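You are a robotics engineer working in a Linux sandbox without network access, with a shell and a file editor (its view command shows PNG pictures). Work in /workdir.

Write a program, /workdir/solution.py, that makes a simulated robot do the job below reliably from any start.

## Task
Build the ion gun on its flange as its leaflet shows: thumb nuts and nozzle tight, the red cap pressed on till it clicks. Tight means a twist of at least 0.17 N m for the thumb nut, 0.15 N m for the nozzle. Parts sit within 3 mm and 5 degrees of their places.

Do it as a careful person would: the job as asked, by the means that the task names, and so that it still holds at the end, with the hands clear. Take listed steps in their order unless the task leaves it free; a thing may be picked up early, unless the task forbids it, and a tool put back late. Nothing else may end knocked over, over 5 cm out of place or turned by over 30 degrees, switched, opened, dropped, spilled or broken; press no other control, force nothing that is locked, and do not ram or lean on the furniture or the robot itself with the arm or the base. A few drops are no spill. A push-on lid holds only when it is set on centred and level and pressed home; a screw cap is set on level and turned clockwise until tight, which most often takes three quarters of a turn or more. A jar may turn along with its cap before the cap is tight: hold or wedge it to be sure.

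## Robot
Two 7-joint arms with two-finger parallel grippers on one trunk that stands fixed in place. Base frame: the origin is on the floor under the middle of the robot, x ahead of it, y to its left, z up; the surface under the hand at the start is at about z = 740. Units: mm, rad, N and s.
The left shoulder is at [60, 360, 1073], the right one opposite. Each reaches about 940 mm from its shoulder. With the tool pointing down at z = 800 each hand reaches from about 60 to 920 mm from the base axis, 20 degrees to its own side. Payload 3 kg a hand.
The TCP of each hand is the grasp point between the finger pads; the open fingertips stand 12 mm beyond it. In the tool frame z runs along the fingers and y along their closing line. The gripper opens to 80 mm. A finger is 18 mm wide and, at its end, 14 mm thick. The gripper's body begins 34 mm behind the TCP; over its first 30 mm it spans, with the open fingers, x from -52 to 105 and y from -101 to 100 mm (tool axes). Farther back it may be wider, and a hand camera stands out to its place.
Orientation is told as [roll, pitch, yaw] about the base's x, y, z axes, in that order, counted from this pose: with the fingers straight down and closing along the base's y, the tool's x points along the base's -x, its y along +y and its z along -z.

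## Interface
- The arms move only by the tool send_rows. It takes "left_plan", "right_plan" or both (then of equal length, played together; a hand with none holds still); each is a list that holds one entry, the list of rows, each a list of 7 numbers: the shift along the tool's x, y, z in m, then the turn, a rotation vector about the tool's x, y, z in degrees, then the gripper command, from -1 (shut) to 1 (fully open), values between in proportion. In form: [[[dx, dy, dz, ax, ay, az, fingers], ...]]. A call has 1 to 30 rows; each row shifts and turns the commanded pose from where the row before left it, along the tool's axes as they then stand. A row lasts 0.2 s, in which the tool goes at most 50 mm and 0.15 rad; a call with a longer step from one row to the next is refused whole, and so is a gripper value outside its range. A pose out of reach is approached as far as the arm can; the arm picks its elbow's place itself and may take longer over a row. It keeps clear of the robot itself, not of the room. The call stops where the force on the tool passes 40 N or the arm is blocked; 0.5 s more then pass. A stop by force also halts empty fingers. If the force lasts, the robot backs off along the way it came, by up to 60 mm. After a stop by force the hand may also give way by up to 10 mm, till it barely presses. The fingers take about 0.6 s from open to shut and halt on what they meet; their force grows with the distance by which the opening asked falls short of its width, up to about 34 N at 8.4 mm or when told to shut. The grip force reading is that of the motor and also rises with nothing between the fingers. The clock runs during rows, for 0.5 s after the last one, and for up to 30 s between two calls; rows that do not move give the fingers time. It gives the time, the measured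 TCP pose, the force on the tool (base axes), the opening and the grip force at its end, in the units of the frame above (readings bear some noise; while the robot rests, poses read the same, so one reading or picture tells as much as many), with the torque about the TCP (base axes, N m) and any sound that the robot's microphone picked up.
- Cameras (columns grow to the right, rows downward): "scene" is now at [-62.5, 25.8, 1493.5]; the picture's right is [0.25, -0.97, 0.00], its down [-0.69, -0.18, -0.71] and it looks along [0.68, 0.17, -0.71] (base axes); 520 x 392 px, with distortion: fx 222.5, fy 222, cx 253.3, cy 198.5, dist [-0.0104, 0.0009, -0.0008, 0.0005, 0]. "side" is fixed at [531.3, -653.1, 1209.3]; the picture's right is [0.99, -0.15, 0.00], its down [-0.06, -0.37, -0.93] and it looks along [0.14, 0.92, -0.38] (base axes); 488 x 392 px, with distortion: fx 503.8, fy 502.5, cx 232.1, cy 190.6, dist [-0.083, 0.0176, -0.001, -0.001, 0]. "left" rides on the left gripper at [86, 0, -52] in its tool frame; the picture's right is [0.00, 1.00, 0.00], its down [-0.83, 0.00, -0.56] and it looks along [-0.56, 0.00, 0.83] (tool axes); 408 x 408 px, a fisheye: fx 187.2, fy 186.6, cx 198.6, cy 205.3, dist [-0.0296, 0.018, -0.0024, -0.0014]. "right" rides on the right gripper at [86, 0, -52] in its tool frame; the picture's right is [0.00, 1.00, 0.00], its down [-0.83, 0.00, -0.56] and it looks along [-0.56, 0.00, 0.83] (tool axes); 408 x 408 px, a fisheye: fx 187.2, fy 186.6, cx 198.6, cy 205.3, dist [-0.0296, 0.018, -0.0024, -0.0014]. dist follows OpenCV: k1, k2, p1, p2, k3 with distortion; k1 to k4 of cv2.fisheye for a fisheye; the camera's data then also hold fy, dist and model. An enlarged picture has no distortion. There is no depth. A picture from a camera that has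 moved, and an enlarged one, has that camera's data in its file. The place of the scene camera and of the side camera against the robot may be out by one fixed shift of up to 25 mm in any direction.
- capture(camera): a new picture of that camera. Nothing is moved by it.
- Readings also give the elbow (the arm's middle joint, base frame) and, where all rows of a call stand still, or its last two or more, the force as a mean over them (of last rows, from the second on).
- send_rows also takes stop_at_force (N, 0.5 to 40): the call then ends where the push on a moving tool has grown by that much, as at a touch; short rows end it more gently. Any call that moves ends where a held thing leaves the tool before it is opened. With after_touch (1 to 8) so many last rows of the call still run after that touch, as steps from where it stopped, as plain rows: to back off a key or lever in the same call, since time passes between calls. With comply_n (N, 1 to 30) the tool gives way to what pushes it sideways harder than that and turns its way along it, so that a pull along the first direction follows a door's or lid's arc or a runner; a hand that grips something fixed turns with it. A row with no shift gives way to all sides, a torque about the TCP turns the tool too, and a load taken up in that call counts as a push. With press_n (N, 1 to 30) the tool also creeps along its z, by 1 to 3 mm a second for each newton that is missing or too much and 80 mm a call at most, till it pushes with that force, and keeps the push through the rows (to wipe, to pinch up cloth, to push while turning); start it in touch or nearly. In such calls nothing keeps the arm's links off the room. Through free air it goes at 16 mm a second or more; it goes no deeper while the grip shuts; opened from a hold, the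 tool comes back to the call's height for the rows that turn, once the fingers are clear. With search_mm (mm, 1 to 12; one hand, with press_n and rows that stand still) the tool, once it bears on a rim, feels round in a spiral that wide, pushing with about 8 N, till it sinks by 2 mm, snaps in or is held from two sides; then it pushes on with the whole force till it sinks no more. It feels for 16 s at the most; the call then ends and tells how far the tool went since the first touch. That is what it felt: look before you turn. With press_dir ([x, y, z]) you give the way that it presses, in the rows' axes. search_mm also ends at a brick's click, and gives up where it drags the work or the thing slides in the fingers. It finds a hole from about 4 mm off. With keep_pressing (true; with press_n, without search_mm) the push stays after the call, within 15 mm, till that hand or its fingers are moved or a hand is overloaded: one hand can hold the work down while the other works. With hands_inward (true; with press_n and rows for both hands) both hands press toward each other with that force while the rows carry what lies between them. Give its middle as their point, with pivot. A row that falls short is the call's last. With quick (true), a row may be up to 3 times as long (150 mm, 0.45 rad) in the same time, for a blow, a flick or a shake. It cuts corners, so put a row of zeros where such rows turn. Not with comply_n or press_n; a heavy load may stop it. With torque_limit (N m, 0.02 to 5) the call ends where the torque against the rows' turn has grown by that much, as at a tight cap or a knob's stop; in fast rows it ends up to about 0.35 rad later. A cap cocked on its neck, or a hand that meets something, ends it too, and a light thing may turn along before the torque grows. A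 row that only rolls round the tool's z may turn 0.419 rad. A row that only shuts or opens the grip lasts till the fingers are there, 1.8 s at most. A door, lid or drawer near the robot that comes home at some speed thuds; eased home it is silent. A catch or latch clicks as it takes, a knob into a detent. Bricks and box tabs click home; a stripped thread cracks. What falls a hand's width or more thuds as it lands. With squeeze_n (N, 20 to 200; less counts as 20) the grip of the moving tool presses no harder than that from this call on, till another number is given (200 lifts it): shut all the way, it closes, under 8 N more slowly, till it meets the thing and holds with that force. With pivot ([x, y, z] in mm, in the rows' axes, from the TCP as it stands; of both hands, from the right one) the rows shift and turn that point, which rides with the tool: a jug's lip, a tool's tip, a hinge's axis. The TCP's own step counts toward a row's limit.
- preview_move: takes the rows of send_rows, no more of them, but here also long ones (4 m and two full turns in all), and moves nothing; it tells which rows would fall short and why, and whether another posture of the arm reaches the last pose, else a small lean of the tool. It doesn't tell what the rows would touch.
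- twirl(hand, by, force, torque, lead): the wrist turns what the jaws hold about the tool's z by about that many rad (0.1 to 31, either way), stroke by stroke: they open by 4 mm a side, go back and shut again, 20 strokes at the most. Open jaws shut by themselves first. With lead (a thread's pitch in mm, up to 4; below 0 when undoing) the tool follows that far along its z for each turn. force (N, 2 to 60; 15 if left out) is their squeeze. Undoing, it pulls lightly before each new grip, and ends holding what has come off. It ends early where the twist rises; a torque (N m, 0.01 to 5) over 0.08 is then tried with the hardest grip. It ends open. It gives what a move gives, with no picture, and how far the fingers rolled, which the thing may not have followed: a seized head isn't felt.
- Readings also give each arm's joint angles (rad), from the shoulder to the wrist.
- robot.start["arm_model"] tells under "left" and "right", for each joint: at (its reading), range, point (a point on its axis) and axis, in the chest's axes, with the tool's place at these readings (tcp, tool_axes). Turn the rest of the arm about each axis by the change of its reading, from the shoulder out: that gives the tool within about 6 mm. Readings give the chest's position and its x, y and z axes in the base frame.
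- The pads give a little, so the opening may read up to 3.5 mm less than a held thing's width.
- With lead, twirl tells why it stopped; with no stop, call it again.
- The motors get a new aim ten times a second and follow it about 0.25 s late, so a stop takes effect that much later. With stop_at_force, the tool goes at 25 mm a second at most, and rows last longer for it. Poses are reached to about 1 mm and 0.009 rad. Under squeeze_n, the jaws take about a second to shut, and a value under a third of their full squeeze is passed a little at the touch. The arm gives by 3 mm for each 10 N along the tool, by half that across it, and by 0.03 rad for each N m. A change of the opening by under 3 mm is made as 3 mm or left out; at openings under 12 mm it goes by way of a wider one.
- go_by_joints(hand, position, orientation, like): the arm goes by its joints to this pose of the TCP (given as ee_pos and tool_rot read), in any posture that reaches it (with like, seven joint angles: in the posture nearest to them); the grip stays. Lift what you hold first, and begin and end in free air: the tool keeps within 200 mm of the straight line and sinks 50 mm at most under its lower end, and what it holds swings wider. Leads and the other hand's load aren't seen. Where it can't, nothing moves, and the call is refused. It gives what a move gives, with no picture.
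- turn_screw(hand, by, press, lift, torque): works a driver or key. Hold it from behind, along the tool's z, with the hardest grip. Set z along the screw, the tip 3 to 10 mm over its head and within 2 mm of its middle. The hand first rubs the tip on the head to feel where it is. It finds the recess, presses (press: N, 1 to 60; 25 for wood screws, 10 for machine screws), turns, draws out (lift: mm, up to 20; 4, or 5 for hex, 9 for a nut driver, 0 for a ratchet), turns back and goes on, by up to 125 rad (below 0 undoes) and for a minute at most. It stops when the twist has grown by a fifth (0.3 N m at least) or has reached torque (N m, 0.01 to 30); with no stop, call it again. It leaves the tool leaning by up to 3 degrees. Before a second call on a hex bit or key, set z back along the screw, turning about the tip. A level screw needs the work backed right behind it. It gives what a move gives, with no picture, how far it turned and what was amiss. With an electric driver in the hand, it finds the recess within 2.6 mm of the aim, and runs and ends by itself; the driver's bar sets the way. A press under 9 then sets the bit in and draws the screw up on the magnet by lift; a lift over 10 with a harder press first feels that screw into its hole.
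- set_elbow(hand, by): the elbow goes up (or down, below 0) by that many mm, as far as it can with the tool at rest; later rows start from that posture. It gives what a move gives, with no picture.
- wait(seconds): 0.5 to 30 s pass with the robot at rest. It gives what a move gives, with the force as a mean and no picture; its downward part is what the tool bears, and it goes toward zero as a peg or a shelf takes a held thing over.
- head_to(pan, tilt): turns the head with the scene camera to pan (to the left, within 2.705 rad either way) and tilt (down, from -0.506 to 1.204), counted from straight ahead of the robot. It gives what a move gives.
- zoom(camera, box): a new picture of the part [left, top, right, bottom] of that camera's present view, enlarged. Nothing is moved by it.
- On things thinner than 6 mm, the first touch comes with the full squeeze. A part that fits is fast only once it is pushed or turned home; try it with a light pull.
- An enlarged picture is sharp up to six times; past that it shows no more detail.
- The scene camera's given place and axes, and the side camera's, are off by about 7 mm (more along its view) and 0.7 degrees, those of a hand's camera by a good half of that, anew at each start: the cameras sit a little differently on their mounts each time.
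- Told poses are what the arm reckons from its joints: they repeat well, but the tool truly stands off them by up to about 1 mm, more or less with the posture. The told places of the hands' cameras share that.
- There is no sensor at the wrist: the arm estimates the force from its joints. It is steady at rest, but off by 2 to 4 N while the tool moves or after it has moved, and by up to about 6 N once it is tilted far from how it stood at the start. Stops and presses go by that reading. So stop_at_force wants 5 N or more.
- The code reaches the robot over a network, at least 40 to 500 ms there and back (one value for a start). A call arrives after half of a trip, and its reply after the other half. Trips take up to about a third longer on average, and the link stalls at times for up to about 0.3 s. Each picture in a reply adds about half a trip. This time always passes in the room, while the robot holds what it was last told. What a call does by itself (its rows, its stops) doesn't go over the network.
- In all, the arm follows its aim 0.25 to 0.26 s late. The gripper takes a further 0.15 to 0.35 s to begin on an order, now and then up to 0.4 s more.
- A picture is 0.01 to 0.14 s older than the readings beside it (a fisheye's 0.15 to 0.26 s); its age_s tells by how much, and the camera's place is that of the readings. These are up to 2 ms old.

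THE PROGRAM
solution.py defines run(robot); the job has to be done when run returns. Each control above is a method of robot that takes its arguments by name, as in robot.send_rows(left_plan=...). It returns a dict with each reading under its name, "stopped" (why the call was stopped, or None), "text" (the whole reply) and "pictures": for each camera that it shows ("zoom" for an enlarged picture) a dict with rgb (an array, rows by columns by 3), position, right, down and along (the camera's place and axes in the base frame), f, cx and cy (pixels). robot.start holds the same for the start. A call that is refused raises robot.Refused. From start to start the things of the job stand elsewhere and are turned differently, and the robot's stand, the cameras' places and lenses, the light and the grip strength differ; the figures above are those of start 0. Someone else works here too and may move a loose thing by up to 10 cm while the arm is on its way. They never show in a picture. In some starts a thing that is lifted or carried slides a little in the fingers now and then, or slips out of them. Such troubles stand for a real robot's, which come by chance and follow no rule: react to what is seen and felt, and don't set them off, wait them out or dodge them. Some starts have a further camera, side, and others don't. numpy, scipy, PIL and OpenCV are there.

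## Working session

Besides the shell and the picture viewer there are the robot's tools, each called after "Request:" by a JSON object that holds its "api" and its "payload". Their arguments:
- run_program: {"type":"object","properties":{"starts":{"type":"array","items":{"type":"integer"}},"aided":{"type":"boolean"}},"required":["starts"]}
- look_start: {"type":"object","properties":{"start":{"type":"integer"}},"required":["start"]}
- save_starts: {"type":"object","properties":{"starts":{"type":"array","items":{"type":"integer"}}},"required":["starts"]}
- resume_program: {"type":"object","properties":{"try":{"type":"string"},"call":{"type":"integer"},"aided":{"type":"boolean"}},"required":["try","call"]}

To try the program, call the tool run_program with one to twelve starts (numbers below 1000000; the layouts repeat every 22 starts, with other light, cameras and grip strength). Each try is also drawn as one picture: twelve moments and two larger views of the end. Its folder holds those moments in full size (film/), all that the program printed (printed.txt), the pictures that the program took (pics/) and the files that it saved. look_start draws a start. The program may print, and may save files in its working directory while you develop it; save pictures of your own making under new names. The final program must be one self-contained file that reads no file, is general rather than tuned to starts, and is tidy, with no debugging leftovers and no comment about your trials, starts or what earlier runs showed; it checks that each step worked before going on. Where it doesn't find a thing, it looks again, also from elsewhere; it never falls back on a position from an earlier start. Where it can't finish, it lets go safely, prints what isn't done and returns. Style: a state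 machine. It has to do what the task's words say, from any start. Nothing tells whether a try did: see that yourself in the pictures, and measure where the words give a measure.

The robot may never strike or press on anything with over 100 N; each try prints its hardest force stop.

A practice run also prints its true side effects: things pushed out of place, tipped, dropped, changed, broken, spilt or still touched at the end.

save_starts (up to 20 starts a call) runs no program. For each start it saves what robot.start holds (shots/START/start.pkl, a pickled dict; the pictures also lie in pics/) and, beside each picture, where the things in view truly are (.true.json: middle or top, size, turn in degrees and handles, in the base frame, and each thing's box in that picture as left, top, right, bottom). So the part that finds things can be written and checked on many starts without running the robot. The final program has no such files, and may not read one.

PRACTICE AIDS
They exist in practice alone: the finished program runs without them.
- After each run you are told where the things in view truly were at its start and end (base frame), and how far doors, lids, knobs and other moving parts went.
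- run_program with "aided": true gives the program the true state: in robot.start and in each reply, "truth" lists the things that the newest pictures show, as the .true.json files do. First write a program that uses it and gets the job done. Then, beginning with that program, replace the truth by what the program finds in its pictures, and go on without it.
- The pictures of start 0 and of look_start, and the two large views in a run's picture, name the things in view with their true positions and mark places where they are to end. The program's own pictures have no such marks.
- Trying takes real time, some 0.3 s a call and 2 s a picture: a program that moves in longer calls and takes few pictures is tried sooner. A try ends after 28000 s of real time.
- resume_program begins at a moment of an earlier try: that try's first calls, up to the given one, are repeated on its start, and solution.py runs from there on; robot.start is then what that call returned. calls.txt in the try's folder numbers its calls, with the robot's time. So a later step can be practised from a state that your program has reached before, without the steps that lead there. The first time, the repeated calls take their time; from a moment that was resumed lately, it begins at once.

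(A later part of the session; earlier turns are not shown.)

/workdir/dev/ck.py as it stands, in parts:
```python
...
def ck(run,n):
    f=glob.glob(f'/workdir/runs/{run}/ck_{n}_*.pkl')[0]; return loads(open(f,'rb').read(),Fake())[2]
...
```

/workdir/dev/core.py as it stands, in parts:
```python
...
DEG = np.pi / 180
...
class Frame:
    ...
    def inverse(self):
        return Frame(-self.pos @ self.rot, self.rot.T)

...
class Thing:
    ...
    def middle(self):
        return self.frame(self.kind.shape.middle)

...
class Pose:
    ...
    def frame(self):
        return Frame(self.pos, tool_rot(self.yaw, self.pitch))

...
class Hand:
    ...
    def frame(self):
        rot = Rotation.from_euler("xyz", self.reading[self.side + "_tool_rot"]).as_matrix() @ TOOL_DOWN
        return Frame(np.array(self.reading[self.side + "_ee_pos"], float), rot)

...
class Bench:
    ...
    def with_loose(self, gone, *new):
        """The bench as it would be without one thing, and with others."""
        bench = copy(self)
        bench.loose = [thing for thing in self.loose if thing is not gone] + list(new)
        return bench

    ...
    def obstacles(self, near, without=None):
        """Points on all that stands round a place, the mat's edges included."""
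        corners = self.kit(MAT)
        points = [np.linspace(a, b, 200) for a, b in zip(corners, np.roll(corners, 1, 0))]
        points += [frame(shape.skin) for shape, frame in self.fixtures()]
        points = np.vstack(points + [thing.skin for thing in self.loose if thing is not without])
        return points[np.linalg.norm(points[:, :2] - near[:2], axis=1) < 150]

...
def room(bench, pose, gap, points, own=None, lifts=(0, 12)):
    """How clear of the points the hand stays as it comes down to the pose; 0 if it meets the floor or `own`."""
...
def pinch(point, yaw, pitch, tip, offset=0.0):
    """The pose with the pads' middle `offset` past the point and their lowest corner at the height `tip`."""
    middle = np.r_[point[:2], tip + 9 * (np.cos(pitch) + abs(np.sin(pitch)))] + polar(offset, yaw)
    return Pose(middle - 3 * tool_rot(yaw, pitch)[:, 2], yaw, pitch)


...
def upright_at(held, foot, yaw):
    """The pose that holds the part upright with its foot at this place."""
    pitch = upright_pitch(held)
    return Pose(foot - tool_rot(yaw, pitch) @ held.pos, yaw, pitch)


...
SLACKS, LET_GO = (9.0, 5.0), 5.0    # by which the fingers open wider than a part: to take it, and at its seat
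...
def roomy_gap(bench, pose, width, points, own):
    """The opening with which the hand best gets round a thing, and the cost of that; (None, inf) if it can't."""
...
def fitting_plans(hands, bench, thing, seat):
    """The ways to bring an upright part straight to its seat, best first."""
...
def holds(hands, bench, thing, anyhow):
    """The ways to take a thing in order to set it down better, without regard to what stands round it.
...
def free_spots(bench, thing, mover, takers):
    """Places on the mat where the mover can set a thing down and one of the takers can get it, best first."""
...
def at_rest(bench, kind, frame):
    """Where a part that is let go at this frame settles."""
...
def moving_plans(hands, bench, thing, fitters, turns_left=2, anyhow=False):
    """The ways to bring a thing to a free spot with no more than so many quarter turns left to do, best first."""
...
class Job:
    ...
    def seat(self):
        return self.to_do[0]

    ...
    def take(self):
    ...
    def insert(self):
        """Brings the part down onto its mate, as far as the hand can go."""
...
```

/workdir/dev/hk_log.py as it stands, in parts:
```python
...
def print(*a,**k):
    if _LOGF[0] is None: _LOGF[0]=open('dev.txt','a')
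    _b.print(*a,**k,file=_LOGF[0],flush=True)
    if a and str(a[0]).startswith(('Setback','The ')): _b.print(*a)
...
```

```bash
cd /workdir; cat dev/ck.py; ls runs/026_start38 | grep ck_9 | head -30; n=$(grep -n "Fitted: thumb nut" runs/023_start16/dev.txt | tail -1 | cut -d: -f1); tail -n +$n runs/023_start16/dev.txt | cut -c1-200 | grep -v "bare\|confirm" | head -40; cat src/b_shapes.py
```

```text
from lib import *
exec(open('/workdir/dev/hk_dev.py').read())
class Fake:
    start=None; Refused=Exception; n=0
def ck(run,n):
    f=glob.glob(f'/workdir/runs/{run}/ck_{n}_*.pkl')[0]; return loads(open(f,'rb').read(),Fake())[2]
def cks(run,name): return sorted(int(f.split('ck_')[1].split('_')[0]) for f in glob.glob(f'/workdir/runs/{run}/ck_*_{name}.pkl'))
def pics(run): return [x for f in sorted(glob.glob(f'/workdir/runs/{run}/log*.pkl')) for x in pickle.load(open(f,'rb'))]
def views_at(job,L,a,b,gap=None):
    H={h.side:h for h in job.hands}
    return [H[c].view((p,p.get('gap',gap or H[c].gap))) for n,t,c,p in L if a<n<=b]
ck_922_verify.pkl
ck_932_inspect.pkl
ck_943_decide.pkl
ck_944_take.pkl
ck_951_set_down.pkl
ck_959_inspect.pkl
ck_968_decide.pkl
ck_969_take.pkl
ck_976_set_down.pkl
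ck_984_inspect.pkl
ck_993_decide.pkl
ck_994_take.pkl
Fitted: thumb nut
[908 t1284 r] inspect cpu 187 wall 3689 
    saw aperture insert [839.2 387.9 746.7] tilt 180 sc 92 m 0.80
[919 t1298 l] decide cpu 189 wall 3712 
[919 t1298 l] inspect cpu 202 wall 3725 
    saw red cap [777.8 312.3 758.8] tilt 0 sc 85 m 0.90
[928 t1321 l] decide cpu 203 wall 3758 
    plan left red cap take y39 p0 gap 22.3 put [756. 190. 768.] y30 p0 left 0 held [-0.   -0.   16.16]
[929 t1321 l] take cpu 218 wall 3792 
[936 t1347 l] set_down cpu 218 wall 3807 
[944 t1356 l] inspect cpu 218 wall 3826 
    saw red cap [756.6 190.6 758.6] tilt 0 sc 83 m 0.87
[953 t1365 l] decide cpu 219 wall 3840 
    plan left aperture insert take y-171 p48 gap 25.6 put [783. 292. 772.] y-120 p-33 left 1 held [ 0.14 -0.    2.87]
[954 t1365 l] take cpu 220 wall 3845 
[961 t1377 l] set_down cpu 220 wall 3861 
[969 t1388 l] inspect cpu 220 wall 3885 
    saw aperture insert [774.2 287.8 759.7] tilt 90 sc 56 m 0.63
[978 t1397 l] decide cpu 222 wall 3899 
    plan left aperture insert take y43 p0 gap 25.6 put [683. 308. 771.] y-30 p0 left 1 held [-10.     0.    10.35]
[979 t1397 l] take cpu 227 wall 3912 
[986 t1412 l] set_down cpu 227 wall 3932 
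[994 t1423 l] inspect cpu 227 wall 3951 
    saw aperture insert [685.3 307.1 759.7] tilt 90 sc 58 m 0.60
[1003 t1430 l] decide cpu 229 wall 3965 
    plan left aperture insert take y-30 p-33 gap 25.6 put [779. 292. 769.] y90 p48 left 0 held [-7.64  0.   15.1 ]
[1004 t1430 l] take cpu 230 wall 3969 
[1011 t1444 l] set_down cpu 230 wall 3990 
[1019 t1456 l] inspect cpu 230 wall 4015 
    saw aperture insert [778.6 285.8 759.2] tilt 0 sc 88 m 0.92
[1028 t1466 l] decide cpu 231 wall 4029 
    plan left aperture insert take y-15 p-0 gap 25.6 put [744.  46. 856.] y-8 p0 FIT held [ 4.  0. 21.]
[1029 t1466 l] take cpu 232 wall 4031 
[1036 t1476 l] aim cpu 232 wall 4051 
    flange True [-0.7   0.02  0.  ] -1.41
    held [ 0.04 -0.08 -0.89] [ 0.    0.38 -0.63] w 15.4
[1043 t1483 l] insert cpu 232 wall 4066 
    lower to 65.1: foot 65.0 off [ 0.32 -0.25] F [-0.6  0.1  3. ]
[1047 t1488 l] verify cpu 232 wall 4083 
    rise 0.2495891017505727
# --------------------------------------------------------------------------- the parts

def tube(radius, z0, z1, at=(0.0, 0.0), top=None):
    """A cylinder, or a cone if `top` gives another radius at z1."""
    return radius, radius if top is None else top, z0, z1, at[0], at[1]


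def circle(radius, z, at=(0.0, 0.0)):
    return radius, z, at[0], at[1]


def rectangle(x0, x1, y0, y1, z):
    return np.array([[x0, y0, z], [x1, y0, z], [x1, y1, z], [x0, y1, z]], float)


class Shape:
    """A union of upright tubes with circles marked on it; z runs up the finished gun.

    The edges of `plain` tubes are not looked for, nor those that lie inside one of the `fillets`.
    """

    def __init__(self, tubes, marks=(), spacing=0.8, plain=(), fillets=(), bevel=0.3):
        self.spacing, count = spacing, len(tubes)
        self.tubes = tubes = np.array([*tubes, *plain], float)
        self.height = tubes[:, 3].max()
        self.seen = tubes.copy()        # bevelled ends make a part look a little shorter
        self.seen[:, 2:4] += bevel * (tubes[:, 2:4] == (0, self.height)) * (1, -1)
        self.drawn = self.seen[:count]
        rims = sorted({(r, z, x, y) for r0, r1, z0, z1, x, y in self.drawn for r, z in ((r0, z0), (r1, z1))})
        self.middle = np.array([0, 0, self.height / 2])
        self.hulls = [np.vstack([self._ring(r0, z0, x, y, 2.0)[0], self._ring(r1, z1, x, y, 2.0)[0]])
                      for r0, r1, z0, z1, x, y in tubes]
        self.corners = np.vstack(self.hulls)
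        self.size = np.linalg.norm(self.corners - self.middle, axis=1).max()
        self.radius = np.hypot(*self.corners[:, :2].T).max()
        rings = [self._ring(*rim, spacing) for rim in rims]
        rings = [(p[open_], t[open_]) for p, t in rings for open_ in [~self._buried(p, fillets)]]
        rings += [self._ring(*mark, spacing) for mark in marks]
        self.points = np.vstack([p for p, _ in rings])
        self.tangents = np.vstack([t for _, t in rings])
        self.skin, self.fine_skin = self._skin(2.5, 4, 6), self._skin(1, 1, 1.5)

    @staticmethod
    def _ring(radius, z, x, y, spacing):
        count = max(12, round(2 * np.pi * radius / spacing))
        angle = 2 * np.pi * np.arange(count) / count
        c, s, zero = np.cos(angle), np.sin(angle), np.zeros(count)
        return (np.stack([x + radius * c, y + radius * s, zero + z], 1),
                np.stack([-s, c, zero], 1) * 2 * np.pi * radius / count)

    def _buried(self, points, fillets):
        r0, r1, z0, z1, x, y = np.vstack([self.tubes, *fillets]).T[..., None]
        inside = np.hypot(points[:, 0] - x, points[:, 1] - y) < np.minimum(r0, r1) - 0.2
        return (inside & (points[:, 2] > z0 - 0.01) & (points[:, 2] < z1 + 0.01)).any(0)

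    def _skin(self, around, along, across):
        """Points all over the surface, so far apart round the sides, up them, and on the ends."""
        rings = []
        for r0, r1, z0, z1, x, y in self.tubes:
            for u in np.linspace(0, 1, int((z1 - z0) / along) + 2):
                rings.append(self._ring(r0 + u * (r1 - r0), z0 + u * (z1 - z0), x, y, around)[0])
            for r, z in ((r0, z0), (r1, z1)):
                rings += [self._ring(inner, z, x, y, across)[0] for inner in np.arange(r - across, 1, -across)]
        return np.vstack(rings)

    def hides(self, points, eye, grow=-0.15):
        """Which of the points the shape covers for the eye (all in its own frame)."""
        r0, r1, z0, z1, x, y = self.seen.T[..., None]
        ray = eye - points
        dz = np.where(np.abs(ray[:, 2]) < 1e-6, 1e-6, ray[:, 2])
        ends = (z0 - grow - points[:, 2]) / dz, (z1 + grow - points[:, 2]) / dz
        near, far = np.maximum(np.minimum(*ends), 0), np.minimum(np.maximum(*ends), 1)
        slope = (r1 - r0) / (z1 - z0)
        px, py, r, dr = points[:, 0] - x, points[:, 1] - y, r0 + grow + slope * (points[:, 2] - z0), slope * dz
        a = ray[:, 0] ** 2 + ray[:, 1] ** 2 - dr ** 2
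        b = px * ray[:, 0] + py * ray[:, 1] - r * dr
        c = px ** 2 + py ** 2 - r ** 2
        closest = np.clip(-b / np.maximum(a, 1e-9), near, far)
        depth = np.minimum.reduce([(a * s + 2 * b) * s + c for s in (near, far, closest)])
        return ((near < far) & (depth < 0)).any(0)

    def outline(self, eye, grain=False):
        """The edges seen from the eye: points, and tangents as long as each one's share.

        With `grain`, lines up the tubes' sides instead: shades and highlights run that way.
        """
        points, tangents = ([np.zeros((0, 3)) if grain else rims] for rims in (self.points, self.tangents))
        for r0, r1, z0, z1, x, y in self.drawn:
            away = np.hypot(eye[0] - x, eye[1] - y)
            radius_at_eye = r0 + (r1 - r0) * (eye[2] - z0) / (z1 - z0)
            if abs(radius_at_eye) < away:
                count = max(1, round((z1 - z0) / self.spacing))
                for side in (-0.5, -0.16, 0.16, 0.5) if grain else (-1, 1):
                    angle = np.arctan2(eye[1] - y, eye[0] - x) + side * np.arccos(radius_at_eye / away)
                    foot, top = polar(r0, angle, z0) + (x, y, 0), polar(r1, angle, z1) + (x, y, 0)
                    points.append(foot + (np.arange(count)[:, None] + 0.5) / count * (top - foot))
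                    tangents.append(np.tile((top - foot) / count, (count, 1)))
        points, tangents = np.vstack(points), np.vstack(tangents)
        seen = ~self.hides(points, eye)
        return points[seen], tangents[seen]


@dataclass(eq=False)
class Kind:
    name: str
    colour: str
    shape: Shape
    grip: tuple                 # radius, bottom and top of the band that the fingers take
    either_way: bool = False    # may go in upside down
    plate: bool = False


ROD_CIRCLE, ROD_RADIUS, ROD_TOP = 38.0, 2.86, 71.1
ROD_ANGLES = (0.0, 120 * DEG, -120 * DEG)
RODS = [polar(ROD_CIRCLE, angle)[:2] for angle in ROD_ANGLES]
PIN_TOP, POST, POST_TOP = 16.2, (-42.4, 0.0), 12.8
FLANGE_HEIGHT, MAT_HEIGHT = 18.0, 12.0


def spacer(name, colour, height):
    shape = Shape([tube(7, 0, height)], [circle(3.35, 0.3), circle(3.35, height - 0.3)])
    return Kind(name, colour, shape, (6.7, 0, height), either_way=True)


def plate(name, colour, thickness, boss, bore, height):
    tubes = [tube(29, 0, thickness), tube(boss, thickness, height)] + [tube(10.5, 0, thickness, at) for at in RODS]
    marks = [circle(bore, height)] + [circle(3.35, thickness, at) for at in RODS]
    necks = [tube(12, 0, thickness, at * 29 / ROD_CIRCLE) for at in RODS]
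    return Kind(name, colour, Shape(tubes, marks, 1.2, fillets=necks), (boss, thickness, height), plate=True)


MAGNET = Kind("ring magnet", "black", Shape([tube(14.9, 0, 10)], [circle(4.2, 0), circle(4.2, 10)]),
              (14.5, 0, 10), either_way=True)
CATHODE = Kind("cathode", "grey", Shape([tube(9, 0, 10)], [circle(3.6, 0), circle(9, 7.5)]), (8.75, 0, 10))
LONG = spacer("long spacer", "grey", 24)
MEDIUM = spacer("medium spacer", "pink", 16)
SHORT = spacer("short spacer", "brown", 13)
ANODE = plate("anode plate", "copper", 2.4, 16.9, 10.9, 14)
EXTRACTOR = plate("extractor plate", "black", 2.4, 13, 5.7, 12)
FRONT = plate("front plate", "grey", 2.4, 9.85, 6.65, 12)
NUT = Kind("thumb nut", "brass", Shape([tube(7, 0, 10.3), tube(12.45, 10.3, 20)], [circle(3.1, 0), circle(3.1, 20)]),
           (12.25, 10, 20))
INSERT = Kind("aperture insert", "brass", Shape([tube(6.4, 0, 5), tube(8.45, 5, 15)], [circle(1, 0), circle(1, 15)]),
              (8.3, 5, 15))
NOZZLE = Kind("nozzle", "grey", Shape([tube(13.45, 0, 29.7), tube(13.45, 29.7, 35, top=5.5)],
                                      [circle(10.3, 0), circle(13.45, 17.5), circle(3.8, 35)],
                                      fillets=[tube(6, 34, 35)]), (13, 0, 30))
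CAP = Kind("red cap", "red", Shape([tube(6.85, 0, 13.9), tube(6.85, 13.9, 14.8, top=5.9)],
                                   [circle(3.3, 0), circle(6.85, 9.3)], bevel=0), (6.65, 0, 14.5))

HOLES = [polar(46.2, angle * DEG) for angle in (30, -30, 60, -60, 150, -150)]
FLANGE = Shape([tube(ROD_RADIUS, 56, ROD_TOP - 1.2, at) for at in RODS],
               [circle(3.9, 0, at) for at in HOLES] + [circle(2, ROD_TOP, at) for at in RODS],
               plain=[tube(56, -FLANGE_HEIGHT, 0), tube(ROD_RADIUS, 0, PIN_TOP), tube(6.4, 0, 5, POST),
                      tube(ROD_RADIUS, 5, POST_TOP, POST)] + [tube(ROD_RADIUS, 0, 56, at) for at in RODS],
               fillets=[tube(4, 0, ROD_TOP, at) for at in RODS], bevel=0)

GUN = Shape([tube(58, -FLANGE_HEIGHT, 85)])      # the room that the finished gun takes up

# The kit's mat in the flange's frame: its outline, its label, and the blocks, ring and pegs that stand on it.
MAT = rectangle(-134.5, 134.5, -310, 310, -FLANGE_HEIGHT)
LABEL = rectangle(-130, -117, 180, 289.5, -FLANGE_HEIGHT)
FITTINGS = Shape([tube(64, -FLANGE_HEIGHT, -4), tube(10.7, -FLANGE_HEIGHT, -11.5, (-94.5, 154.7))]
                 + [tube(2.7, -FLANGE_HEIGHT, -13, at) for at in product((-84.2, 1.2, 86.3), (-105, -153, -201))])


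@dataclass(eq=False)
class Seat:
    """A part's place in the gun, and how it may be held on the way in. Heights are over the flange."""
    kind: Kind
    at: np.ndarray
    home: float                 # of the part's foot, when it is fitted
    entry: float                # of its foot, where it first meets its mate
    tips: tuple                 # heights of the fingertips over its foot
    lowest: float = 0.0         # how low the fingertips can go before the hand meets the rods
    pitches: tuple = (0.0,)     # of the tool, in degrees
    offsets: tuple = (0.0, 2.5, -2.5)   # of the pads from the part's axis
    driven: float = 0.0         # the last of its way, over which it is screwed or pressed
    twist: float = 0.0          # the least torque, if it is screwed on
    clicks: bool = False


CENTRE = np.zeros(2)
BETWEEN_RODS = dict(tips=(3.0, 4.5), lowest=11.0, pitches=(-8, -10, -6), offsets=(0.0, 1.5, -1.5))
LEAFLET = (
    [Seat(MAGNET, CENTRE, 0, PIN_TOP, **BETWEEN_RODS), Seat(CATHODE, CENTRE, 10, PIN_TOP, **BETWEEN_RODS)]
    + [Seat(LONG, at, 0, ROD_TOP, (14, 17), lowest=27) for at in RODS] + [Seat(ANODE, CENTRE, 24, ROD_TOP, (5,))]
    + [Seat(MEDIUM, at, 26.4, ROD_TOP, (5, 8)) for at in RODS] + [Seat(EXTRACTOR, CENTRE, 42.4, ROD_TOP, (4.7,))]
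    + [Seat(SHORT, at, 44.8, ROD_TOP, (4, 6.5)) for at in RODS] + [Seat(FRONT, CENTRE, 57.8, ROD_TOP, (4,))]
    + [Seat(NUT, at, 60.2, ROD_TOP, (12.5, 14), offsets=(0,), driven=6, twist=0.17) for at in RODS]
    + [Seat(INSERT, CENTRE, 64.8, 69.8, (7, 9), offsets=(0, 4, -4)),
       Seat(NOZZLE, CENTRE, 61.8, 69.8, (22,), offsets=(0,), driven=3, twist=0.15),
       Seat(CAP, np.array(POST), 5, POST_TOP, (2.5, 4.5), pitches=(-30, -33, 45, 48), driven=1.4, clicks=True)])


@dataclass(eq=False)
class Thing:
    kind: Kind
    frame: Frame
    score: float = 0.0      # how much of the pictures it explains
    match: float = 0.0      # the share of its edges that the pictures show
    inspected: bool = False
    failures: int = 0       # tries at taking it that came to nothing
    turns_left: int = 3     # quarter turns to stand it up, as reckoned when it was set down

    @property
    def middle(self):
        return self.frame(self.kind.shape.middle)

    @property
    def skin(self):
        return self.frame(self.kind.shape.skin)

    def contains(self, points):
        """Whether any of the points lies inside it."""
        local = self.frame.local(points)
        r0, r1, z0, z1, x, y = self.kind.shape.tubes.T[..., None]
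        inside = np.hypot(local[:, 0] - x, local[:, 1] - y) < np.maximum(r0, r1)
        return bool((inside & (local[:, 2] > z0 - 1) & (local[:, 2] < z1 + 1)).any())
```

```bash
cd /workdir/dev; cat > /tmp/d1.py <<'E'
import sys; sys.path.insert(0,'/workdir/dev')
from ck import *
import time
j=ck('026_start38',968); b=j.bench; t=j.thing; H=j.hands; seat=j.seat
print([(x.kind.name,x.middle.round(),round(x.frame.tilt/DEG,1)) for x in b.loose], b.flange.pos, b.flange.heading/DEG)
for k,p in enumerate(islice(moving_plans(H,b,t,H,2),12)):
    m=at_rest(b,t.kind,p.put.frame@p.held)
    print(k,p.hand.side,round(p.take.yaw/DEG),round(p.take.pitch/DEG),p.put.pos.round(),round(p.put.yaw/DEG),round(p.put.pitch/DEG),p.turns_left,round(p.cost,1),m.frame.tilt/DEG)
    b2=b.with_loose(t,m)
    for q in islice(moving_plans(H,b2,m,H,p.turns_left-1),4):
        m2=at_rest(b2,t.kind,q.put.frame@q.held)
        f=fitting_plans(H,b2.with_loose(m,m2),m2,seat)
        print('      ',q.hand.side,round(q.take.yaw/DEG),round(q.take.pitch/DEG),q.put.pos.round(),round(q.put.pitch/DEG),q.turns_left,round(q.cost,1),m2.frame.tilt/DEG,len(f))
    if k>2: break
gun=b.obstacles(b.flange.pos,t)
for tip,pitch,offset in product(seat.tips,np.array(seat.pitches)*DEG,seat.offsets):
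    grip = pinch(np.zeros(3), 0, pitch, tip, offset).frame.inverse()
    foot = b.flange(np.r_[seat.at, max(seat.home, seat.lowest - tip)])
    print(tip,offset,[round(room(b,upright_at(grip,foot,b.flange.heading+s*15*DEG),2*t.kind.grip[0]+LET_GO,gun,lifts=range(0,90,10)),1) for s in range(24)])
E
python3 /tmp/d1.py
```

```text
[('red cap', array([778., 312., 760.]), 0.0), ('nozzle', array([705., 270., 770.]), 0.0), ('aperture insert', array([756., 191., 759.]), 180.0)] [738.37  47.29 770.37] -7.599811486866728
0 left 99 48 [748. 195. 772.] -30 -33 1 25.3 90.0
1 left 84 48 [748. 195. 772.] -30 -33 1 25.4 90.00000000000001
2 left 84 43 [748. 194. 772.] -30 -33 1 25.9 90.0
3 left 99 48 [777. 232. 772.] -120 -33 1 25.3 90.0
7 0 [1.0, -0.3, 0.8, -0.2, 0.4, -0.4, 0.8, -0.4, 0.4, -0.2, 0.8, -0.3, 1.0, -0.3, 0.8, -0.2, 0.4, -0.4, 0.8, -0.4, 0.4, -0.2, 0.8, -0.3]
7 4 [2.2, 1.0, 0.8, -0.5, -1.5, -0.5, 0.8, 0.5, 2.2, 0.6, 0.8, -0.5, -0.9, -0.5, 0.8, 0.6, 2.2, 0.5, 0.8, -0.5, -1.5, -0.5, 0.8, 1.0]
7 -4 [-0.9, -0.5, 0.8, 0.6, 2.2, 0.5, 0.8, -0.5, -1.5, -0.5, 0.8, 1.0, 2.2, 1.0, 0.8, -0.5, -1.5, -0.5, 0.8, 0.5, 2.2, 0.6, 0.8, -0.5]
9 0 [1.0, -0.3, 0.8, -0.2, 0.4, -0.4, 0.8, -0.4, 0.4, -0.2, 0.8, -0.3, 1.0, -0.3, 0.8, -0.2, 0.4, -0.4, 0.8, -0.4, 0.4, -0.2, 0.8, -0.3]
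9 4 [3.9, 1.0, 0.8, -0.5, -1.5, -0.5, 0.8, 0.5, 3.7, 0.6, 0.8, -0.5, -0.9, -0.5, 0.8, 0.6, 3.7, 0.5, 0.8, -0.5, -1.5, -0.5, 0.8, 1.0]
9 -4 [-0.9, -0.5, 0.8, 0.6, 3.7, 0.5, 0.8, -0.5, -1.5, -0.5, 0.8, 1.0, 3.9, 1.0, 0.8, -0.5, -1.5, -0.5, 0.8, 0.5, 3.7, 0.6, 0.8, -0.5]
```

```bash
cd /workdir; cat src/a_head.py src/d_hand.py
```

```text
"""Builds the ion gun on its flange, in the order of its leaflet.

Parts are found by matching their outlines in the hand cameras' pictures. Each
one is picked up, stood upright on a free spot if need be, measured in the
fingers, fitted and checked. Units are mm, rad and N.
"""
from copy import copy
from dataclasses import dataclass, field, replace
from itertools import islice, product

import cv2
import numpy as np
from scipy.optimize import least_squares
from scipy.spatial import cKDTree
from scipy.spatial.transform import Rotation

DEG = np.pi / 180
UP = np.array([0.0, 0.0, 1.0])


# --------------------------------------------------------------------------- geometry

def turn(vector):
    return Rotation.from_rotvec(vector).as_matrix()


def turn_y(angle):
    c, s = np.cos(angle), np.sin(angle)
    return np.array([[c, 0, s], [0, 1, 0], [-s, 0, c]])


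def turn_z(angle):
    c, s = np.cos(angle), np.sin(angle)
    return np.array([[c, -s, 0], [s, c, 0], [0, 0, 1]])


def polar(radius, angle, z=0.0):
    return np.array([radius * np.cos(angle), radius * np.sin(angle), z])


def unit(v):
    return v / np.maximum(np.linalg.norm(v, axis=-1, keepdims=True), 1e-9)


def wrap(angle, period=2 * np.pi):
    return (angle + period / 2) % period - period / 2


def grid(*axes):
    return np.stack(np.meshgrid(*axes, indexing="ij"), -1)


@dataclass
class Frame:
    """A place and an orientation; maps its own coordinates to those outside."""
    pos: np.ndarray
    rot: np.ndarray = field(default_factory=lambda: np.eye(3))

    def __call__(self, points):
        return np.asarray(points) @ self.rot.T + self.pos

    def __matmul__(self, other):
        return Frame(self(other.pos), self.rot @ other.rot)

    def local(self, points):
        return (np.asarray(points) - self.pos) @ self.rot

    def inverse(self):
        return Frame(-self.pos @ self.rot, self.rot.T)

    def shifted(self, by):
        return Frame(self.pos + by, self.rot)

    @property
    def axis(self):
        return self.rot[:, 2]

    @property
    def tilt(self):
        return float(np.arccos(np.clip(self.rot[2, 2], -1, 1)))

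    @property
    def heading(self):
        return float(np.arctan2(self.rot[1, 0], self.rot[0, 0]))


TOOL_DOWN = np.diag([-1.0, 1.0, -1.0])


def tool_rot(yaw, pitch):
    """Tool axes with a level closing line. A positive pitch lifts the camera's side."""
    return turn_z(yaw) @ turn_y(pitch) @ TOOL_DOWN


# --------------------------------------------------------------------------- the hands

class Trouble(Exception):
    """A step did not work; the state machine decides what to do about it."""


@dataclass(frozen=True, eq=False)
class Pose:
    """A place for the TCP. The yaw is not wrapped, as it tells which way round the wrist gets there."""
    pos: np.ndarray
    yaw: float = 0.0
    pitch: float = 0.0

    @property
    def frame(self):
        return Frame(self.pos, tool_rot(self.yaw, self.pitch))

    def shifted(self, by):
        return Pose(self.pos + by, self.yaw, self.pitch)

    def at_height(self, z):
        return self.shifted((z - self.pos[2]) * UP)

    def apart(self, other):
        return np.linalg.norm(self.pos - other.pos) + 100 * np.hypot(self.yaw - other.yaw, self.pitch - other.pitch)

    def toward(self, other, share):
        return Pose(self.pos + share * (other.pos - self.pos), self.yaw + share * (other.yaw - self.yaw),
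                    self.pitch + share * (other.pitch - self.pitch))


def gripper_boxes(gap):
    """The gripper as boxes in the tool frame: rows of low and high corners. The first two are the fingertips."""
    h = gap / 2
    finger = [[-9, h, -6, 9, h + 14, 12], [-10, h, -14, 10, h + 20, -6], [-10.5, h, -34, 10.5, h + 26, -14]]
    boxes = [box for x0, y0, z0, x1, y1, z1 in finger for box in ([x0, y0, z0, x1, y1, z1], [x0, -y1, z0, x1, -y0, z1])]
    boxes += [[-19, -102, -48, 19, 102, -34], [-23, -104, -70, 23, 104, -48], [-32, -104, -105, 32, 104, -70],
              [-52, -16, -80, -29, 16, -43], [70, -15, -70, 92, 15, -38], [86, -15, -76, 105, 15, -48],
              [20, -7, -105, 75, 7, -62], [-48, -48, -250, 48, 48, -100], [-48, -100, -150, 48, 100, -105]]
    return np.array(boxes, float)


def box_corners(boxes):
    return np.stack([boxes[:, [3 * i, 1 + 3 * j, 2 + 3 * k]] for i, j, k in product((0, 1), repeat=3)], 1)


GRIPPER_CORNERS = box_corners(gripper_boxes(0))


class Hand:
    STEP, TURN, ROLL = 45.0, 0.14, 0.415    # a row's greatest shift, turn, and pure roll
    REACH = 718.0               # from the shoulder to the wrist's middle
    POSTURE = [0.0, -0.3, 0.0, 2.45, 0.0, 1.0, -0.3]    # of the joints at rest
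    WIDE = 80.0
    GIVE = 0.45                 # how far the arm yields to a newton

    def __init__(self, robot, side):
        self.robot, self.side = robot, side
        self.outward = 1 if side == "left" else -1
        self.shoulder = np.array(robot.start["chest position"]) + (60, 360 * self.outward, 0)
        self.rest = Pose(np.array([480.0, 480.0 * self.outward, 1050.0]))
        self.lens = robot.start["pictures"][side]
        self.mount, self.gains = Frame(np.zeros(3)), np.ones(3, np.float32)
        self.reading, self.pose, self.gap = robot.start, self.rest, self.WIDE
        self.sounds = ""
        self.resync()

    @property
    def frame(self):
        rot = Rotation.from_euler("xyz", self.reading[self.side + "_tool_rot"]).as_matrix() @ TOOL_DOWN
        return Frame(np.array(self.reading[self.side + "_ee_pos"], float), rot)

    @property
    def width(self):
        return self.reading[self.side + "_width"]

    @property
    def force(self):
        return np.array(self.reading[self.side + "_ft_force"], float)

    @property
    def joints(self):
        return self.reading[self.side + "_joint angles"]

    @property
    def squeeze(self):
        return self.reading[self.side + "_gripper_force"]

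    def strain(self, pose):
        """0 for a pose that the arm reaches with ease, 1 at the end of its reach or of the wrist's roll."""
        frame = pose.frame
        behind = frame.pos - 207 * frame.axis
        home = (self.shoulder - behind) @ frame.rot
        arm = behind + 88 * frame.rot[:, :2] @ unit(home[:2]) - self.shoulder
        twist = pose.yaw - np.arctan2(arm[1], arm[0])
        twist = (twist + wrap(np.arctan2(home[1], home[0]) - twist)) * self.outward
        stretch = np.linalg.norm(arm)
        return max(0, 1 + (stretch - self.REACH) / 80, 1 + (300 - stretch) / 80, abs(twist + 0.8) - 1.55)

    def yaws(self, yaw):
        """The ways round to this yaw that are worth trying."""
        return [y for y in wrap(yaw) + 2 * np.pi * np.array([-1, 0, 1]) if -4.2 < y * self.outward < 2.6]

    def rows(self, poses, step, turn_step):
        rows, frame, start = [], self.aim, self.pose
        for end in poses:
            swing = np.hypot(end.yaw - start.yaw, end.pitch - start.pitch)
            count = int(max(np.linalg.norm(end.pos - start.pos) / step, swing / turn_step)) + 1
            for share in np.arange(1, count + 1) / count:
                goal = start.toward(end, share).frame
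                change = frame.inverse() @ goal
                spin = Rotation.from_matrix(change.rot).as_rotvec(degrees=True)
                rows.append([*(change.pos / 1000).tolist(), *spin.tolist(), self.gap / 40 - 1])
                frame = goal
            start = end
        return rows

    def still(self, count):
        return [[0.0] * 6 + [self.gap / 40 - 1]] * count

    def send(self, rows, **options):
        self.reading = self.robot.send_rows(**{self.side + "_plan": [rows]}, **options)
        self.sounds += str(self.reading.get("heard", ""))
        return self.reading["stopped"]

    def resync(self):
        """Takes the commanded pose from the measured one, after the robot has moved the tool by itself."""
        self.aim = self.frame       # rows start from this
        level = self.aim.rot @ TOOL_DOWN
        roll = self.joints[6] * self.outward
        arm = self.aim.pos - self.shoulder
        near = roll + np.arctan2(arm[1], arm[0])
        yaw = near + wrap(np.arctan2(-level[0, 1], level[1, 1]) - near)
        self.pose = Pose(self.aim.pos, yaw, np.arctan2(-level[2, 0], level[2, 2]))

    def feel(self, *poses, step=STEP, lag=8, **options):
        """Goes through the poses. Returns why the robot stopped on the way, or None."""
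        rows = self.rows(poses, step, self.TURN) + self.still(2)
        for first in range(0, len(rows), 30):
            stopped = self.send(rows[first:first + 30], **options)
            if stopped:
                self.resync()
                return stopped
        self.pose, goal = poses[-1], poses[-1].frame
        miss = self.frame.pos - goal.pos
        drift = Rotation.from_matrix(self.frame.rot @ goal.rot.T).as_rotvec()
        if np.linalg.norm(miss) > lag or np.linalg.norm(drift) > 0.08:
            self.resync()
            return "it fell short"
        self.aim = nudged(goal, np.zeros(3), 0.4 * miss, 0.3 * drift) if np.linalg.norm(miss) < 2 else goal
        return None

    def move(self, *poses, **options):
        stopped = self.feel(*poses, **options)
        if stopped:
            raise Trouble(f"the {self.side} hand was stopped: {stopped}")

    def can_move(self, *poses):
        rows = self.rows(poses, 400, 0.9)
        try:
            return "every row is in reach" in self.robot.preview_move(**{self.side + "_plan": [rows]})
        except self.robot.Refused:
            return False

    def route(self, goal, height, *onward):
        """Poses that lead to the goal at no less than this height, and let the hand go on from there; or None."""
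        up, over = (pose.at_height(max(pose.pos[2], height)) for pose in (self.pose, goal))
        easy = Pose(np.array([600.0, 220.0 * self.outward, height + 30]), (self.pose.yaw + goal.yaw) / 2)
        for path in ([up, over, goal], [up, easy, over, goal]):
            path = [b for a, b in zip([self.pose] + path, path) if b.apart(a) > 0.01] or [goal]
            if self.can_move(*path, *onward):
                return path
        return None

    def travel(self, goal, height):
        path = self.route(goal, height)
        if not path:
            raise Trouble(f"the {self.side} hand finds no way to its goal")
        self.move(*path)

    @property
    def cramped(self):
        """Whether the elbow has wandered far from its usual place."""
        return abs(self.joints[0]) > 1.1

    def park(self, height):
        if self.pose.apart(self.rest) > 5:
            self.feel(*self.route(self.rest, height) or [self.pose.at_height(max(self.pose.pos[2], height + 60))])
        if self.pose.apart(self.rest) > 5 or self.cramped:
            try:
                self.reading = self.robot.go_by_joints(hand=self.side, position=self.rest.pos.tolist(),
                                                       orientation=[0, 0, 0], like=self.POSTURE)
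            except self.robot.Refused:
                if np.linalg.norm(self.pose.pos - self.rest.pos) > 100:
                    raise
            self.resync()

    def find_hole(self):
        """Feels round with the held part, which bears on a rim, until it sinks."""
        self.send(self.still(3), press_n=8, press_dir=(-UP @ self.frame.rot).tolist(), search_mm=3)
        self.resync()

    def rolling(self, angle, step=ROLL):
        """The rows that roll the upright tool clockwise, as seen from above. They are taken as sent."""
        count = int(abs(angle) / step) + 1
        self.pose, self.aim = Pose(self.pose.pos, self.pose.yaw - angle), self.aim @ Frame(np.zeros(3), turn_z(angle))
        return [[0.0] * 5 + [float(angle / count / DEG), self.gap / 40 - 1]] * count + self.still(1)

    def gripping(self, gap):
        self.gap = float(np.clip(gap, 0, self.WIDE))
        return self.still(1)

    def sweep(self):
        """The yaw at which a stroke of the wrist best begins, and how far it can go."""
        middle = self.pose.yaw - (self.joints[6] + np.pi / 4) * self.outward
        for span in (3.7, 2.8, 1.6):
            if self.can_move(Pose(self.pose.pos, middle + span / 2), Pose(self.pose.pos, middle - span / 2)):
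                return middle + span / 2, span
        raise Trouble(f"the {self.side} wrist cannot turn here")

    def play(self, rows, **options):
        stopped = self.send(rows, **options)
        if stopped:
            self.resync()
            raise Trouble(f"the {self.side} hand was stopped: {stopped}")

    def meets_twist(self, torque):
        """Turns the held part on a little. Returns whether it resists with this torque."""
        stopped = self.send(self.rolling(0.3, 0.08), torque_limit=torque)
        if stopped:
            self.resync()
        return "torque" in str(stopped) or "twist" in str(stopped)

    @property
    def heard_click(self):
        return "snap" in self.sounds or "click" in self.sounds

    def press(self, force):
        """Pushes down, harder and harder, until it clicks or takes this force. Then eases off.

        On the way it yields to a sideways force, but keeps the fingers from wandering.
        """
        idle, start = self.force, self.frame.pos
        for step in [3] + [1.3] * int(self.GIVE * force):
            if self.heard_click or np.linalg.norm(self.force) > force:
                break
            aside = (0.1 * (self.force - idle) + 0.5 * (start - self.frame.pos)) * (1, 1, 0)
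            if self.feel(self.pose.shifted(aside - step * UP), step=1.6, lag=30):
                return
        self.move(replace(self.pose, pos=self.frame.pos - 0.5 * UP), step=4)

    def set_gap(self, gap, **options):
        self.send(self.gripping(gap), **options)

    def shoot(self, point, radius):
        """An enlarged picture of what lies within the radius of the point."""
        x, y, z = (self.frame @ CAMERA).local(point)
        off, lens = np.hypot(x, y), self.lens
        centre = (lens["cx"], lens["cy"]) + lens["f"] * np.arctan2(off, z) * np.array([x, y]) / max(off, 1e-6)
        half = max(34, lens["f"] * np.arctan(radius / np.hypot(off, z)))
        box = np.clip(np.r_[centre - half, centre + half], 0, np.tile(lens["rgb"].shape[1::-1], 2))
        reply = self.robot.zoom(camera=self.side, box=[int(round(edge)) for edge in box])
        return reply["pictures"]["zoom"], self.width

    def view(self, shot):
        """The shot with this camera's corrections, and with the gripper marked as unknown."""
        picture, gap = shot
        axes = Rotation.from_matrix(np.stack([picture[name] for name in ("right", "down", "along")], 1)).as_matrix()
        told = Frame(np.array(picture["position"], float), axes)
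        view = View(picture["rgb"].astype(np.float32) * self.gains, told @ self.mount, picture["f"],
                    (picture["cx"], picture["cy"]))
        boxes = gripper_boxes(gap)[:6].tolist() + [[-19, -70, -60, 19, 70, -34]]
        view.known -= view.silhouette((told @ CAMERA.inverse())(box_corners(np.array(boxes))))
        view.known[[0, -1]] = view.known[:, [0, -1]] = 0
        return view

    def look(self, point, radius):
        return self.view(self.shoot(point, radius))

    def balance(self, shots):
        """Sets the white balance and brightness by the green table."""
        pixels = np.vstack([cv2.blur(picture["rgb"], (5, 5))[::4, ::4].reshape(-1, 3) for picture, _ in shots])
        green = pixels[(np.linalg.norm(tint_of(pixels.astype(float)) - TABLE_TINT, axis=1) < 0.15) & (pixels[:, 1] > 70)]
        if len(green) > 500:
            wanted = 154 * np.exp([TABLE_TINT[0], 0, TABLE_TINT[1]]) - 4
            self.gains = (wanted / np.median(green, 0)).astype(np.float32)
```

```bash
cd /workdir/dev; cat > /tmp/d2.py <<'E'
import sys; sys.path.insert(0,'/workdir/dev')
from ck import *
from collections import Counter
j=ck('026_start38',968); b=j.bench; t=j.thing; H=j.hands; seat=j.seat
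print(b.mat_z,b.table_z,b.travel_z)
for k,p in enumerate(islice(moving_plans(H,b,t,H,2),4)):
    m=at_rest(b,t.kind,p.put.frame@p.held)
    b2=b.with_loose(t,m)
    print(m.middle,m.frame.axis)
    hs=[q for q in holds(H,b2,m,False) if q.turns_left==0]
    around, own=b2.obstacles(m.middle,m),m.skin
    print(len(hs))
    for q in hs[:12]: print('   ',q.hand.side,round(q.take.yaw/DEG),round(q.take.pitch/DEG),round(q.put.pitch/DEG),q.held.pos.round(1),round(q.cost,1),roomy_gap(b2,q.take,q.width,around,own))
    print([free_spots(b2,m,h,H) for h in H])
    if k==0: break
E
python3 /tmp/d2.py; sed -n 1,110p ../src/e_bench.py
```

```text
752.3650177608977 740.3650177608977 915.3650177608977
[756.04 189.96 760.81] [ 0.87 -0.5   0.  ]
0
[[array([756.04, 189.96, 752.37]), array([771.9 , 224.43, 752.37]), array([718.94, 181.96, 752.37]), array([763.91, 261.52, 752.37]), array([722.88, 217.75, 752.37]), array([667.3 , 151.42, 752.37]), array([791.82, 186.02, 752.37]), array([685.66, 318.42, 752.37])], [array([ 653.12, -197.12,  752.37]), array([ 688.91, -201.05,  752.37]), array([ 736.62, -206.3 ,  752.37]), array([690.09, -80.46, 752.37]), array([ 684.85, -128.17,  752.37]), array([ 772.4 , -210.23,  752.37]), array([ 680.91, -163.95,  752.37]), array([ 618.65, -181.25,  752.37])]]
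# --------------------------------------------------------------------------- the bench

def depth_inside(polygon, points):
    """How far inside a convex, counter-clockwise polygon the points are; negative outside."""
    inward = unit(np.roll(polygon, -1, 0) - polygon)[:, ::-1] * (-1, 1)
    return (np.asarray(points)[..., :2] @ inward.T - (polygon * inward).sum(1)).min(-1)


class MatTop:
    """The mat as a cover for what stands behind it on the table."""

    @staticmethod
    def hides(points, eye):
        share = (-FLANGE_HEIGHT - points[:, 2]) / (eye[2] - points[:, 2])
        crossing = points + share[:, None] * (eye - points)
        return (points[:, 2] < -FLANGE_HEIGHT - 2) & (depth_inside(MAT[:, :2], crossing) > 0)


def mosaic(views, images, points):
    """The mean of the images at each point, over the views that show it."""
    total, count = np.zeros(points.shape[:-1]), np.zeros(points.shape[:-1])
    for view, image in zip(views, images):
        uv = view.project(points)
        known = sample(view.known, uv)
        total, count = total + known * sample(image.astype(np.float32), uv), count + known
    return (total / np.maximum(count, 0.5)).astype(np.float32)


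def patch_outline(mask, points):
    """The points round the mask's largest patch."""
    mask = cv2.morphologyEx(mask.astype(np.uint8), cv2.MORPH_OPEN, np.ones((5, 5), np.uint8))
    contours, _ = cv2.findContours(mask, cv2.RETR_EXTERNAL, cv2.CHAIN_APPROX_NONE)
    if not contours:
        raise Trouble("the table and its mat were not seen")
    columns, rows = max(contours, key=cv2.contourArea)[:, 0].T
    return points[rows, columns, :2].astype(np.float32)


def orientations(kind):
    """The ways that a part can lie, coarsely: first the usual ones, then those that lean on something."""
    if kind.plate:
        leans = [polar(tilt * DEG, a * DEG) for tilt in (14, 28) for a in range(0, 360, 45)]
        return [[turn(lean) @ turn_z(spin * DEG) for lean in group for spin in range(0, 120, step)]
                for group, step in (([np.zeros(3)], 6), (leans, 12))]

    def tilted(tilts, ways):
        counts = [(tilt, max(1, round(ways * np.sin(tilt * DEG)))) for tilt in tilts if tilt <= 90 or not kind.either_way]
        return [turn_z(2 * np.pi * k / count) @ turn_y(tilt * DEG) for tilt, count in counts for k in range(count)]
    return [tilted((0, 90, 180), 1.7 * kind.shape.size), tilted((22, 45, 68, 112, 135, 158), 16)]


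def best_views(shape, point, views):
    """The three views that show a shape at the point best, and their patches round it."""
    around = point + grid(*[np.array([-0.5, 0, 0.5]) * shape.radius] * 2, [0]).reshape(-1, 3)
    views = sorted((view for view in views if view.shows(around).mean() > 0.3),
                   key=lambda view: -view.scale(point) * view.shows(around).mean() ** 2)[:3]
    scale = np.clip(min((view.scale(point) for view in views), default=0), 1.5, 3.5)
    return views, [view.patch(point, shape.size + 16, scale) for view in views]


class Bench:
    """What is known of the table, the mat, the flange and the things on them."""
    AREA = (420, 1000), (-640, 800)

    def __init__(self):
        self.flange = Frame(np.array([0, 0, 740 + MAT_HEIGHT + FLANGE_HEIGHT]))
        self.kit = self.flange      # where the flange stood at first, which tells where the mat lies
        self.table = None           # its outline
        self.loose = []             # things
        self.built = []             # the seats that are filled

    @property
    def mat(self):
        return self.kit(MAT)[:, :2]

    @property
    def mat_z(self):
        return self.kit.pos[2] - FLANGE_HEIGHT

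    @property
    def table_z(self):
        return self.mat_z - MAT_HEIGHT

    @property
    def travel_z(self):
        """A height for the TCP at which a held part clears the finished gun."""
        return self.flange.pos[2] + 145

    def with_loose(self, gone, *new):
        """The bench as it would be without one thing, and with others."""
        bench = copy(self)
        bench.loose = [thing for thing in self.loose if thing is not gone] + list(new)
        return bench

    def floor(self, points, margin=0.0):
        """The height of the table or the mat under the points."""
        return np.where(depth_inside(self.mat, points) > -margin, self.mat_z, self.table_z)

    def plane(self, z=0.0, step=2.0):
        return grid(*(np.arange(*span, step) for span in self.AREA), [z])[:, :, 0]

    def find_table(self, views):
        points = self.plane(self.table_z)
        covered = mosaic(views, [(table < 0.13) | (mat < 0.2) for table, mat in (v.ground() for v in views)], points)
        outline = cv2.convexHull(patch_outline(covered > 0.5, points))
        self.table = cv2.approxPolyDP(outline, 2, True)[:, 0].astype(float)

    def find_flange(self, views):
        """Finds the flange by its holes, in the middle of the blue mat."""
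        points = self.plane(self.mat_z)
```

```bash
cd /workdir/dev; nproc; cat t_rand.py; cat lib.py; ls
```

```text
2
from ck import *
job=ck('022_start5',798); b=job.bench; b.built=[]; hands=job.hands
rng=np.random.default_rng(int(sys.argv[1])); N=0; t00=time.time()
while time.time()-t00<float(sys.argv[2]):
    k=rng.choice([0,1,2,5,6,9,10,13,14,14,17,18,19]); seat=LEAFLET[k]; kind=seat.kind; b.built=LEAFLET[:k]
    tilt=0 if kind.plate else rng.choice([0,64 if kind is NUT else 90,180*(not kind.either_way)])
    if kind is MAGNET: tilt=0
    rot=turn_z(rng.uniform(0,7))@turn_y(tilt*DEG); p=np.array([rng.choice([rng.uniform(500,890),rng.uniform(820,890)]),rng.uniform(-400,500),0])
    f=Frame(p-rot@kind.shape.middle,rot); fl=b.floor(f(kind.shape.corners))
    if np.ptp(fl) or np.linalg.norm((p-b.flange.pos)[:2])<66+kind.shape.size: continue
    f=f.shifted((fl[0]-f(kind.shape.corners)[:,2].min())*UP); t=Thing(kind,f); b.loose=[t]; N+=1
    log=f'{kind.name[:10]:10s}{t.middle.round()} t{tilt} h{f.heading/DEG:.0f} edge {depth_inside(b.mat,t.middle):.0f} gun {np.linalg.norm((p-b.flange.pos)[:2]):.0f} d {min(np.linalg.norm(t.middle-h.shoulder) for h in hands):.0f} '; t0=time.process_time()
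    for n in range(6):
        p=next(plans_toward(hands,b,t,seat,t.turns_left-1),None) or next(plans_toward(hands,b,t,seat),None)
        if not p: p=next(moving_plans(hands,b,t,hands,anyhow=True),None); log+='ANY'
        if not p: log+='STUCK'; break
        if p.seat: log+=f'FIT {p.hand.side[0]}'; break
        f=p.put.frame@p.held; drop=f(kind.shape.corners)[:,2].min()-b.mat_z; t.turns_left=p.turns_left; t.frame=at_rest(b,kind,f).frame
        log+=f'{p.hand.side[0]} {"" if p.by_sides else "E"}p{p.take.pitch/DEG:.0f}>{p.put.pitch/DEG:.0f} d{drop:.0f} t{t.frame.tilt/DEG:.0f}|'
    if n>3 or 'ANY' in log or time.process_time()-t0>15: print(' ',log,round(time.process_time()-t0),flush=True)
print(N)
from core import *
import core, pickle,time,sys,json,glob,os
np.set_printoptions(precision=2,suppress=True,linewidth=170)
class Rb: pass
def truth(s):
    best=[]
    for f in glob.glob(f'/workdir/shots/{s}/pics/*.true.json'):
        d=json.load(open(f)); d=d if isinstance(d,list) else d.get('things',d)
        for t in d:
            if not any(t['name']==b['name'] and np.linalg.norm(np.array(t['centre'])-b['centre'])<2 for b in best): best.append(t)
    return best
def load(s,run='009'):
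    D=pickle.load(open(f'/workdir/runs/{run}_start{s}/survey.pkl','rb'))
    r=Rb(); r.start=D['start']; H={k:Hand(r,k) for k in('left','right')}; b=Bench()
    cf=f'/tmp/cal_{run}_{s}.pkl'
    for k,h in H.items(): h.balance(D['S'][k])
    if os.path.exists(cf):
        c=pickle.load(open(cf,'rb'))
        for k,h in H.items(): h.mount=Frame(*c[k])
        b.flange=b.kit=Frame(*c['flange'])
    else:
        views=[h.view(x) for k,h in H.items() for x in D['S'][k]]
        b.find_flange(views)
        F={k:calibrate(h,b,D['C'][k]) for k,h in H.items()}
        b.flange=b.kit=F['left']
        pickle.dump(dict({k:(h.mount.pos,h.mount.rot) for k,h in H.items()},flange=(b.flange.pos,b.flange.rot)),open(cf,'wb'))
    views=[h.view(x) for k,h in H.items() for x in D['S'][k]]
    b.find_table(views)
    return D,H,b,views
def draw(view,things,zoom=1,col=(255,0,255),label=True):
    im=np.clip(view.rgb,0,255).astype(np.uint8); im=cv2.resize(im,None,fx=zoom,fy=zoom,interpolation=cv2.INTER_CUBIC)
    for t in things:
        shape,frame,name=(t.kind.shape,t.frame,t.kind.name) if hasattr(t,'kind') else (t[0],t[1],'')
        _,uv,_,_=strokes(shape,frame,view)
        for u,v in ((uv+.5)*zoom-.5).round().astype(int):
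            if 0<=u<im.shape[1] and 0<=v<im.shape[0]: im[v,u]=col
        if label and len(uv) and name!='peg':
            u,v=((uv.max(0)+.5)*zoom).astype(int); cv2.putText(im,name[:6],(int(u),int(v)),0,0.4,(255,255,0),1)
    return im
def save(path,ims,cols):
    h=max(i.shape[0] for i in ims); w=max(i.shape[1] for i in ims); rows=-(-len(ims)//cols)
    out=np.zeros((rows*h,cols*w,3),np.uint8)
    for k,i in enumerate(ims): out[k//cols*h:k//cols*h+i.shape[0],k%cols*w:k%cols*w+i.shape[1]]=i
    cv2.imwrite(path,out[...,::-1])
KINDS=list(dict.fromkeys(s.kind for s in LEAFLET)); COUNT={k:sum(s.kind is k for s in LEAFLET) for k in KINDS}; KN={k.name:k for k in KINDS}
ba0.py
base.py
base2.py
build.sh
cam.py
ck.py
core.py
dims.py
hk_cap.py
hk_dev.py
hk_exp.py
hk_log.py
hk_nut.py
hk_survey.py
hk_top.py
hk_x.py
lib.py
mont.py
sub.py
survey0.py
t_capdet.py
t_clear.py
t_close.py
t_conf.py
t_conf2.py
t_conf3.py
t_conf4.py
t_conf5.py
t_d2.py
t_d3.py
t_d4.py
t_dbg.py
t_det.py
t_dims.py
t_fix.py
t_held.py
t_held2.py
t_held3.py
t_lab.py
t_map.py
t_plan.py
t_rand.py
t_rise.py
t_tw.py
t_x.py
t_y.py
```

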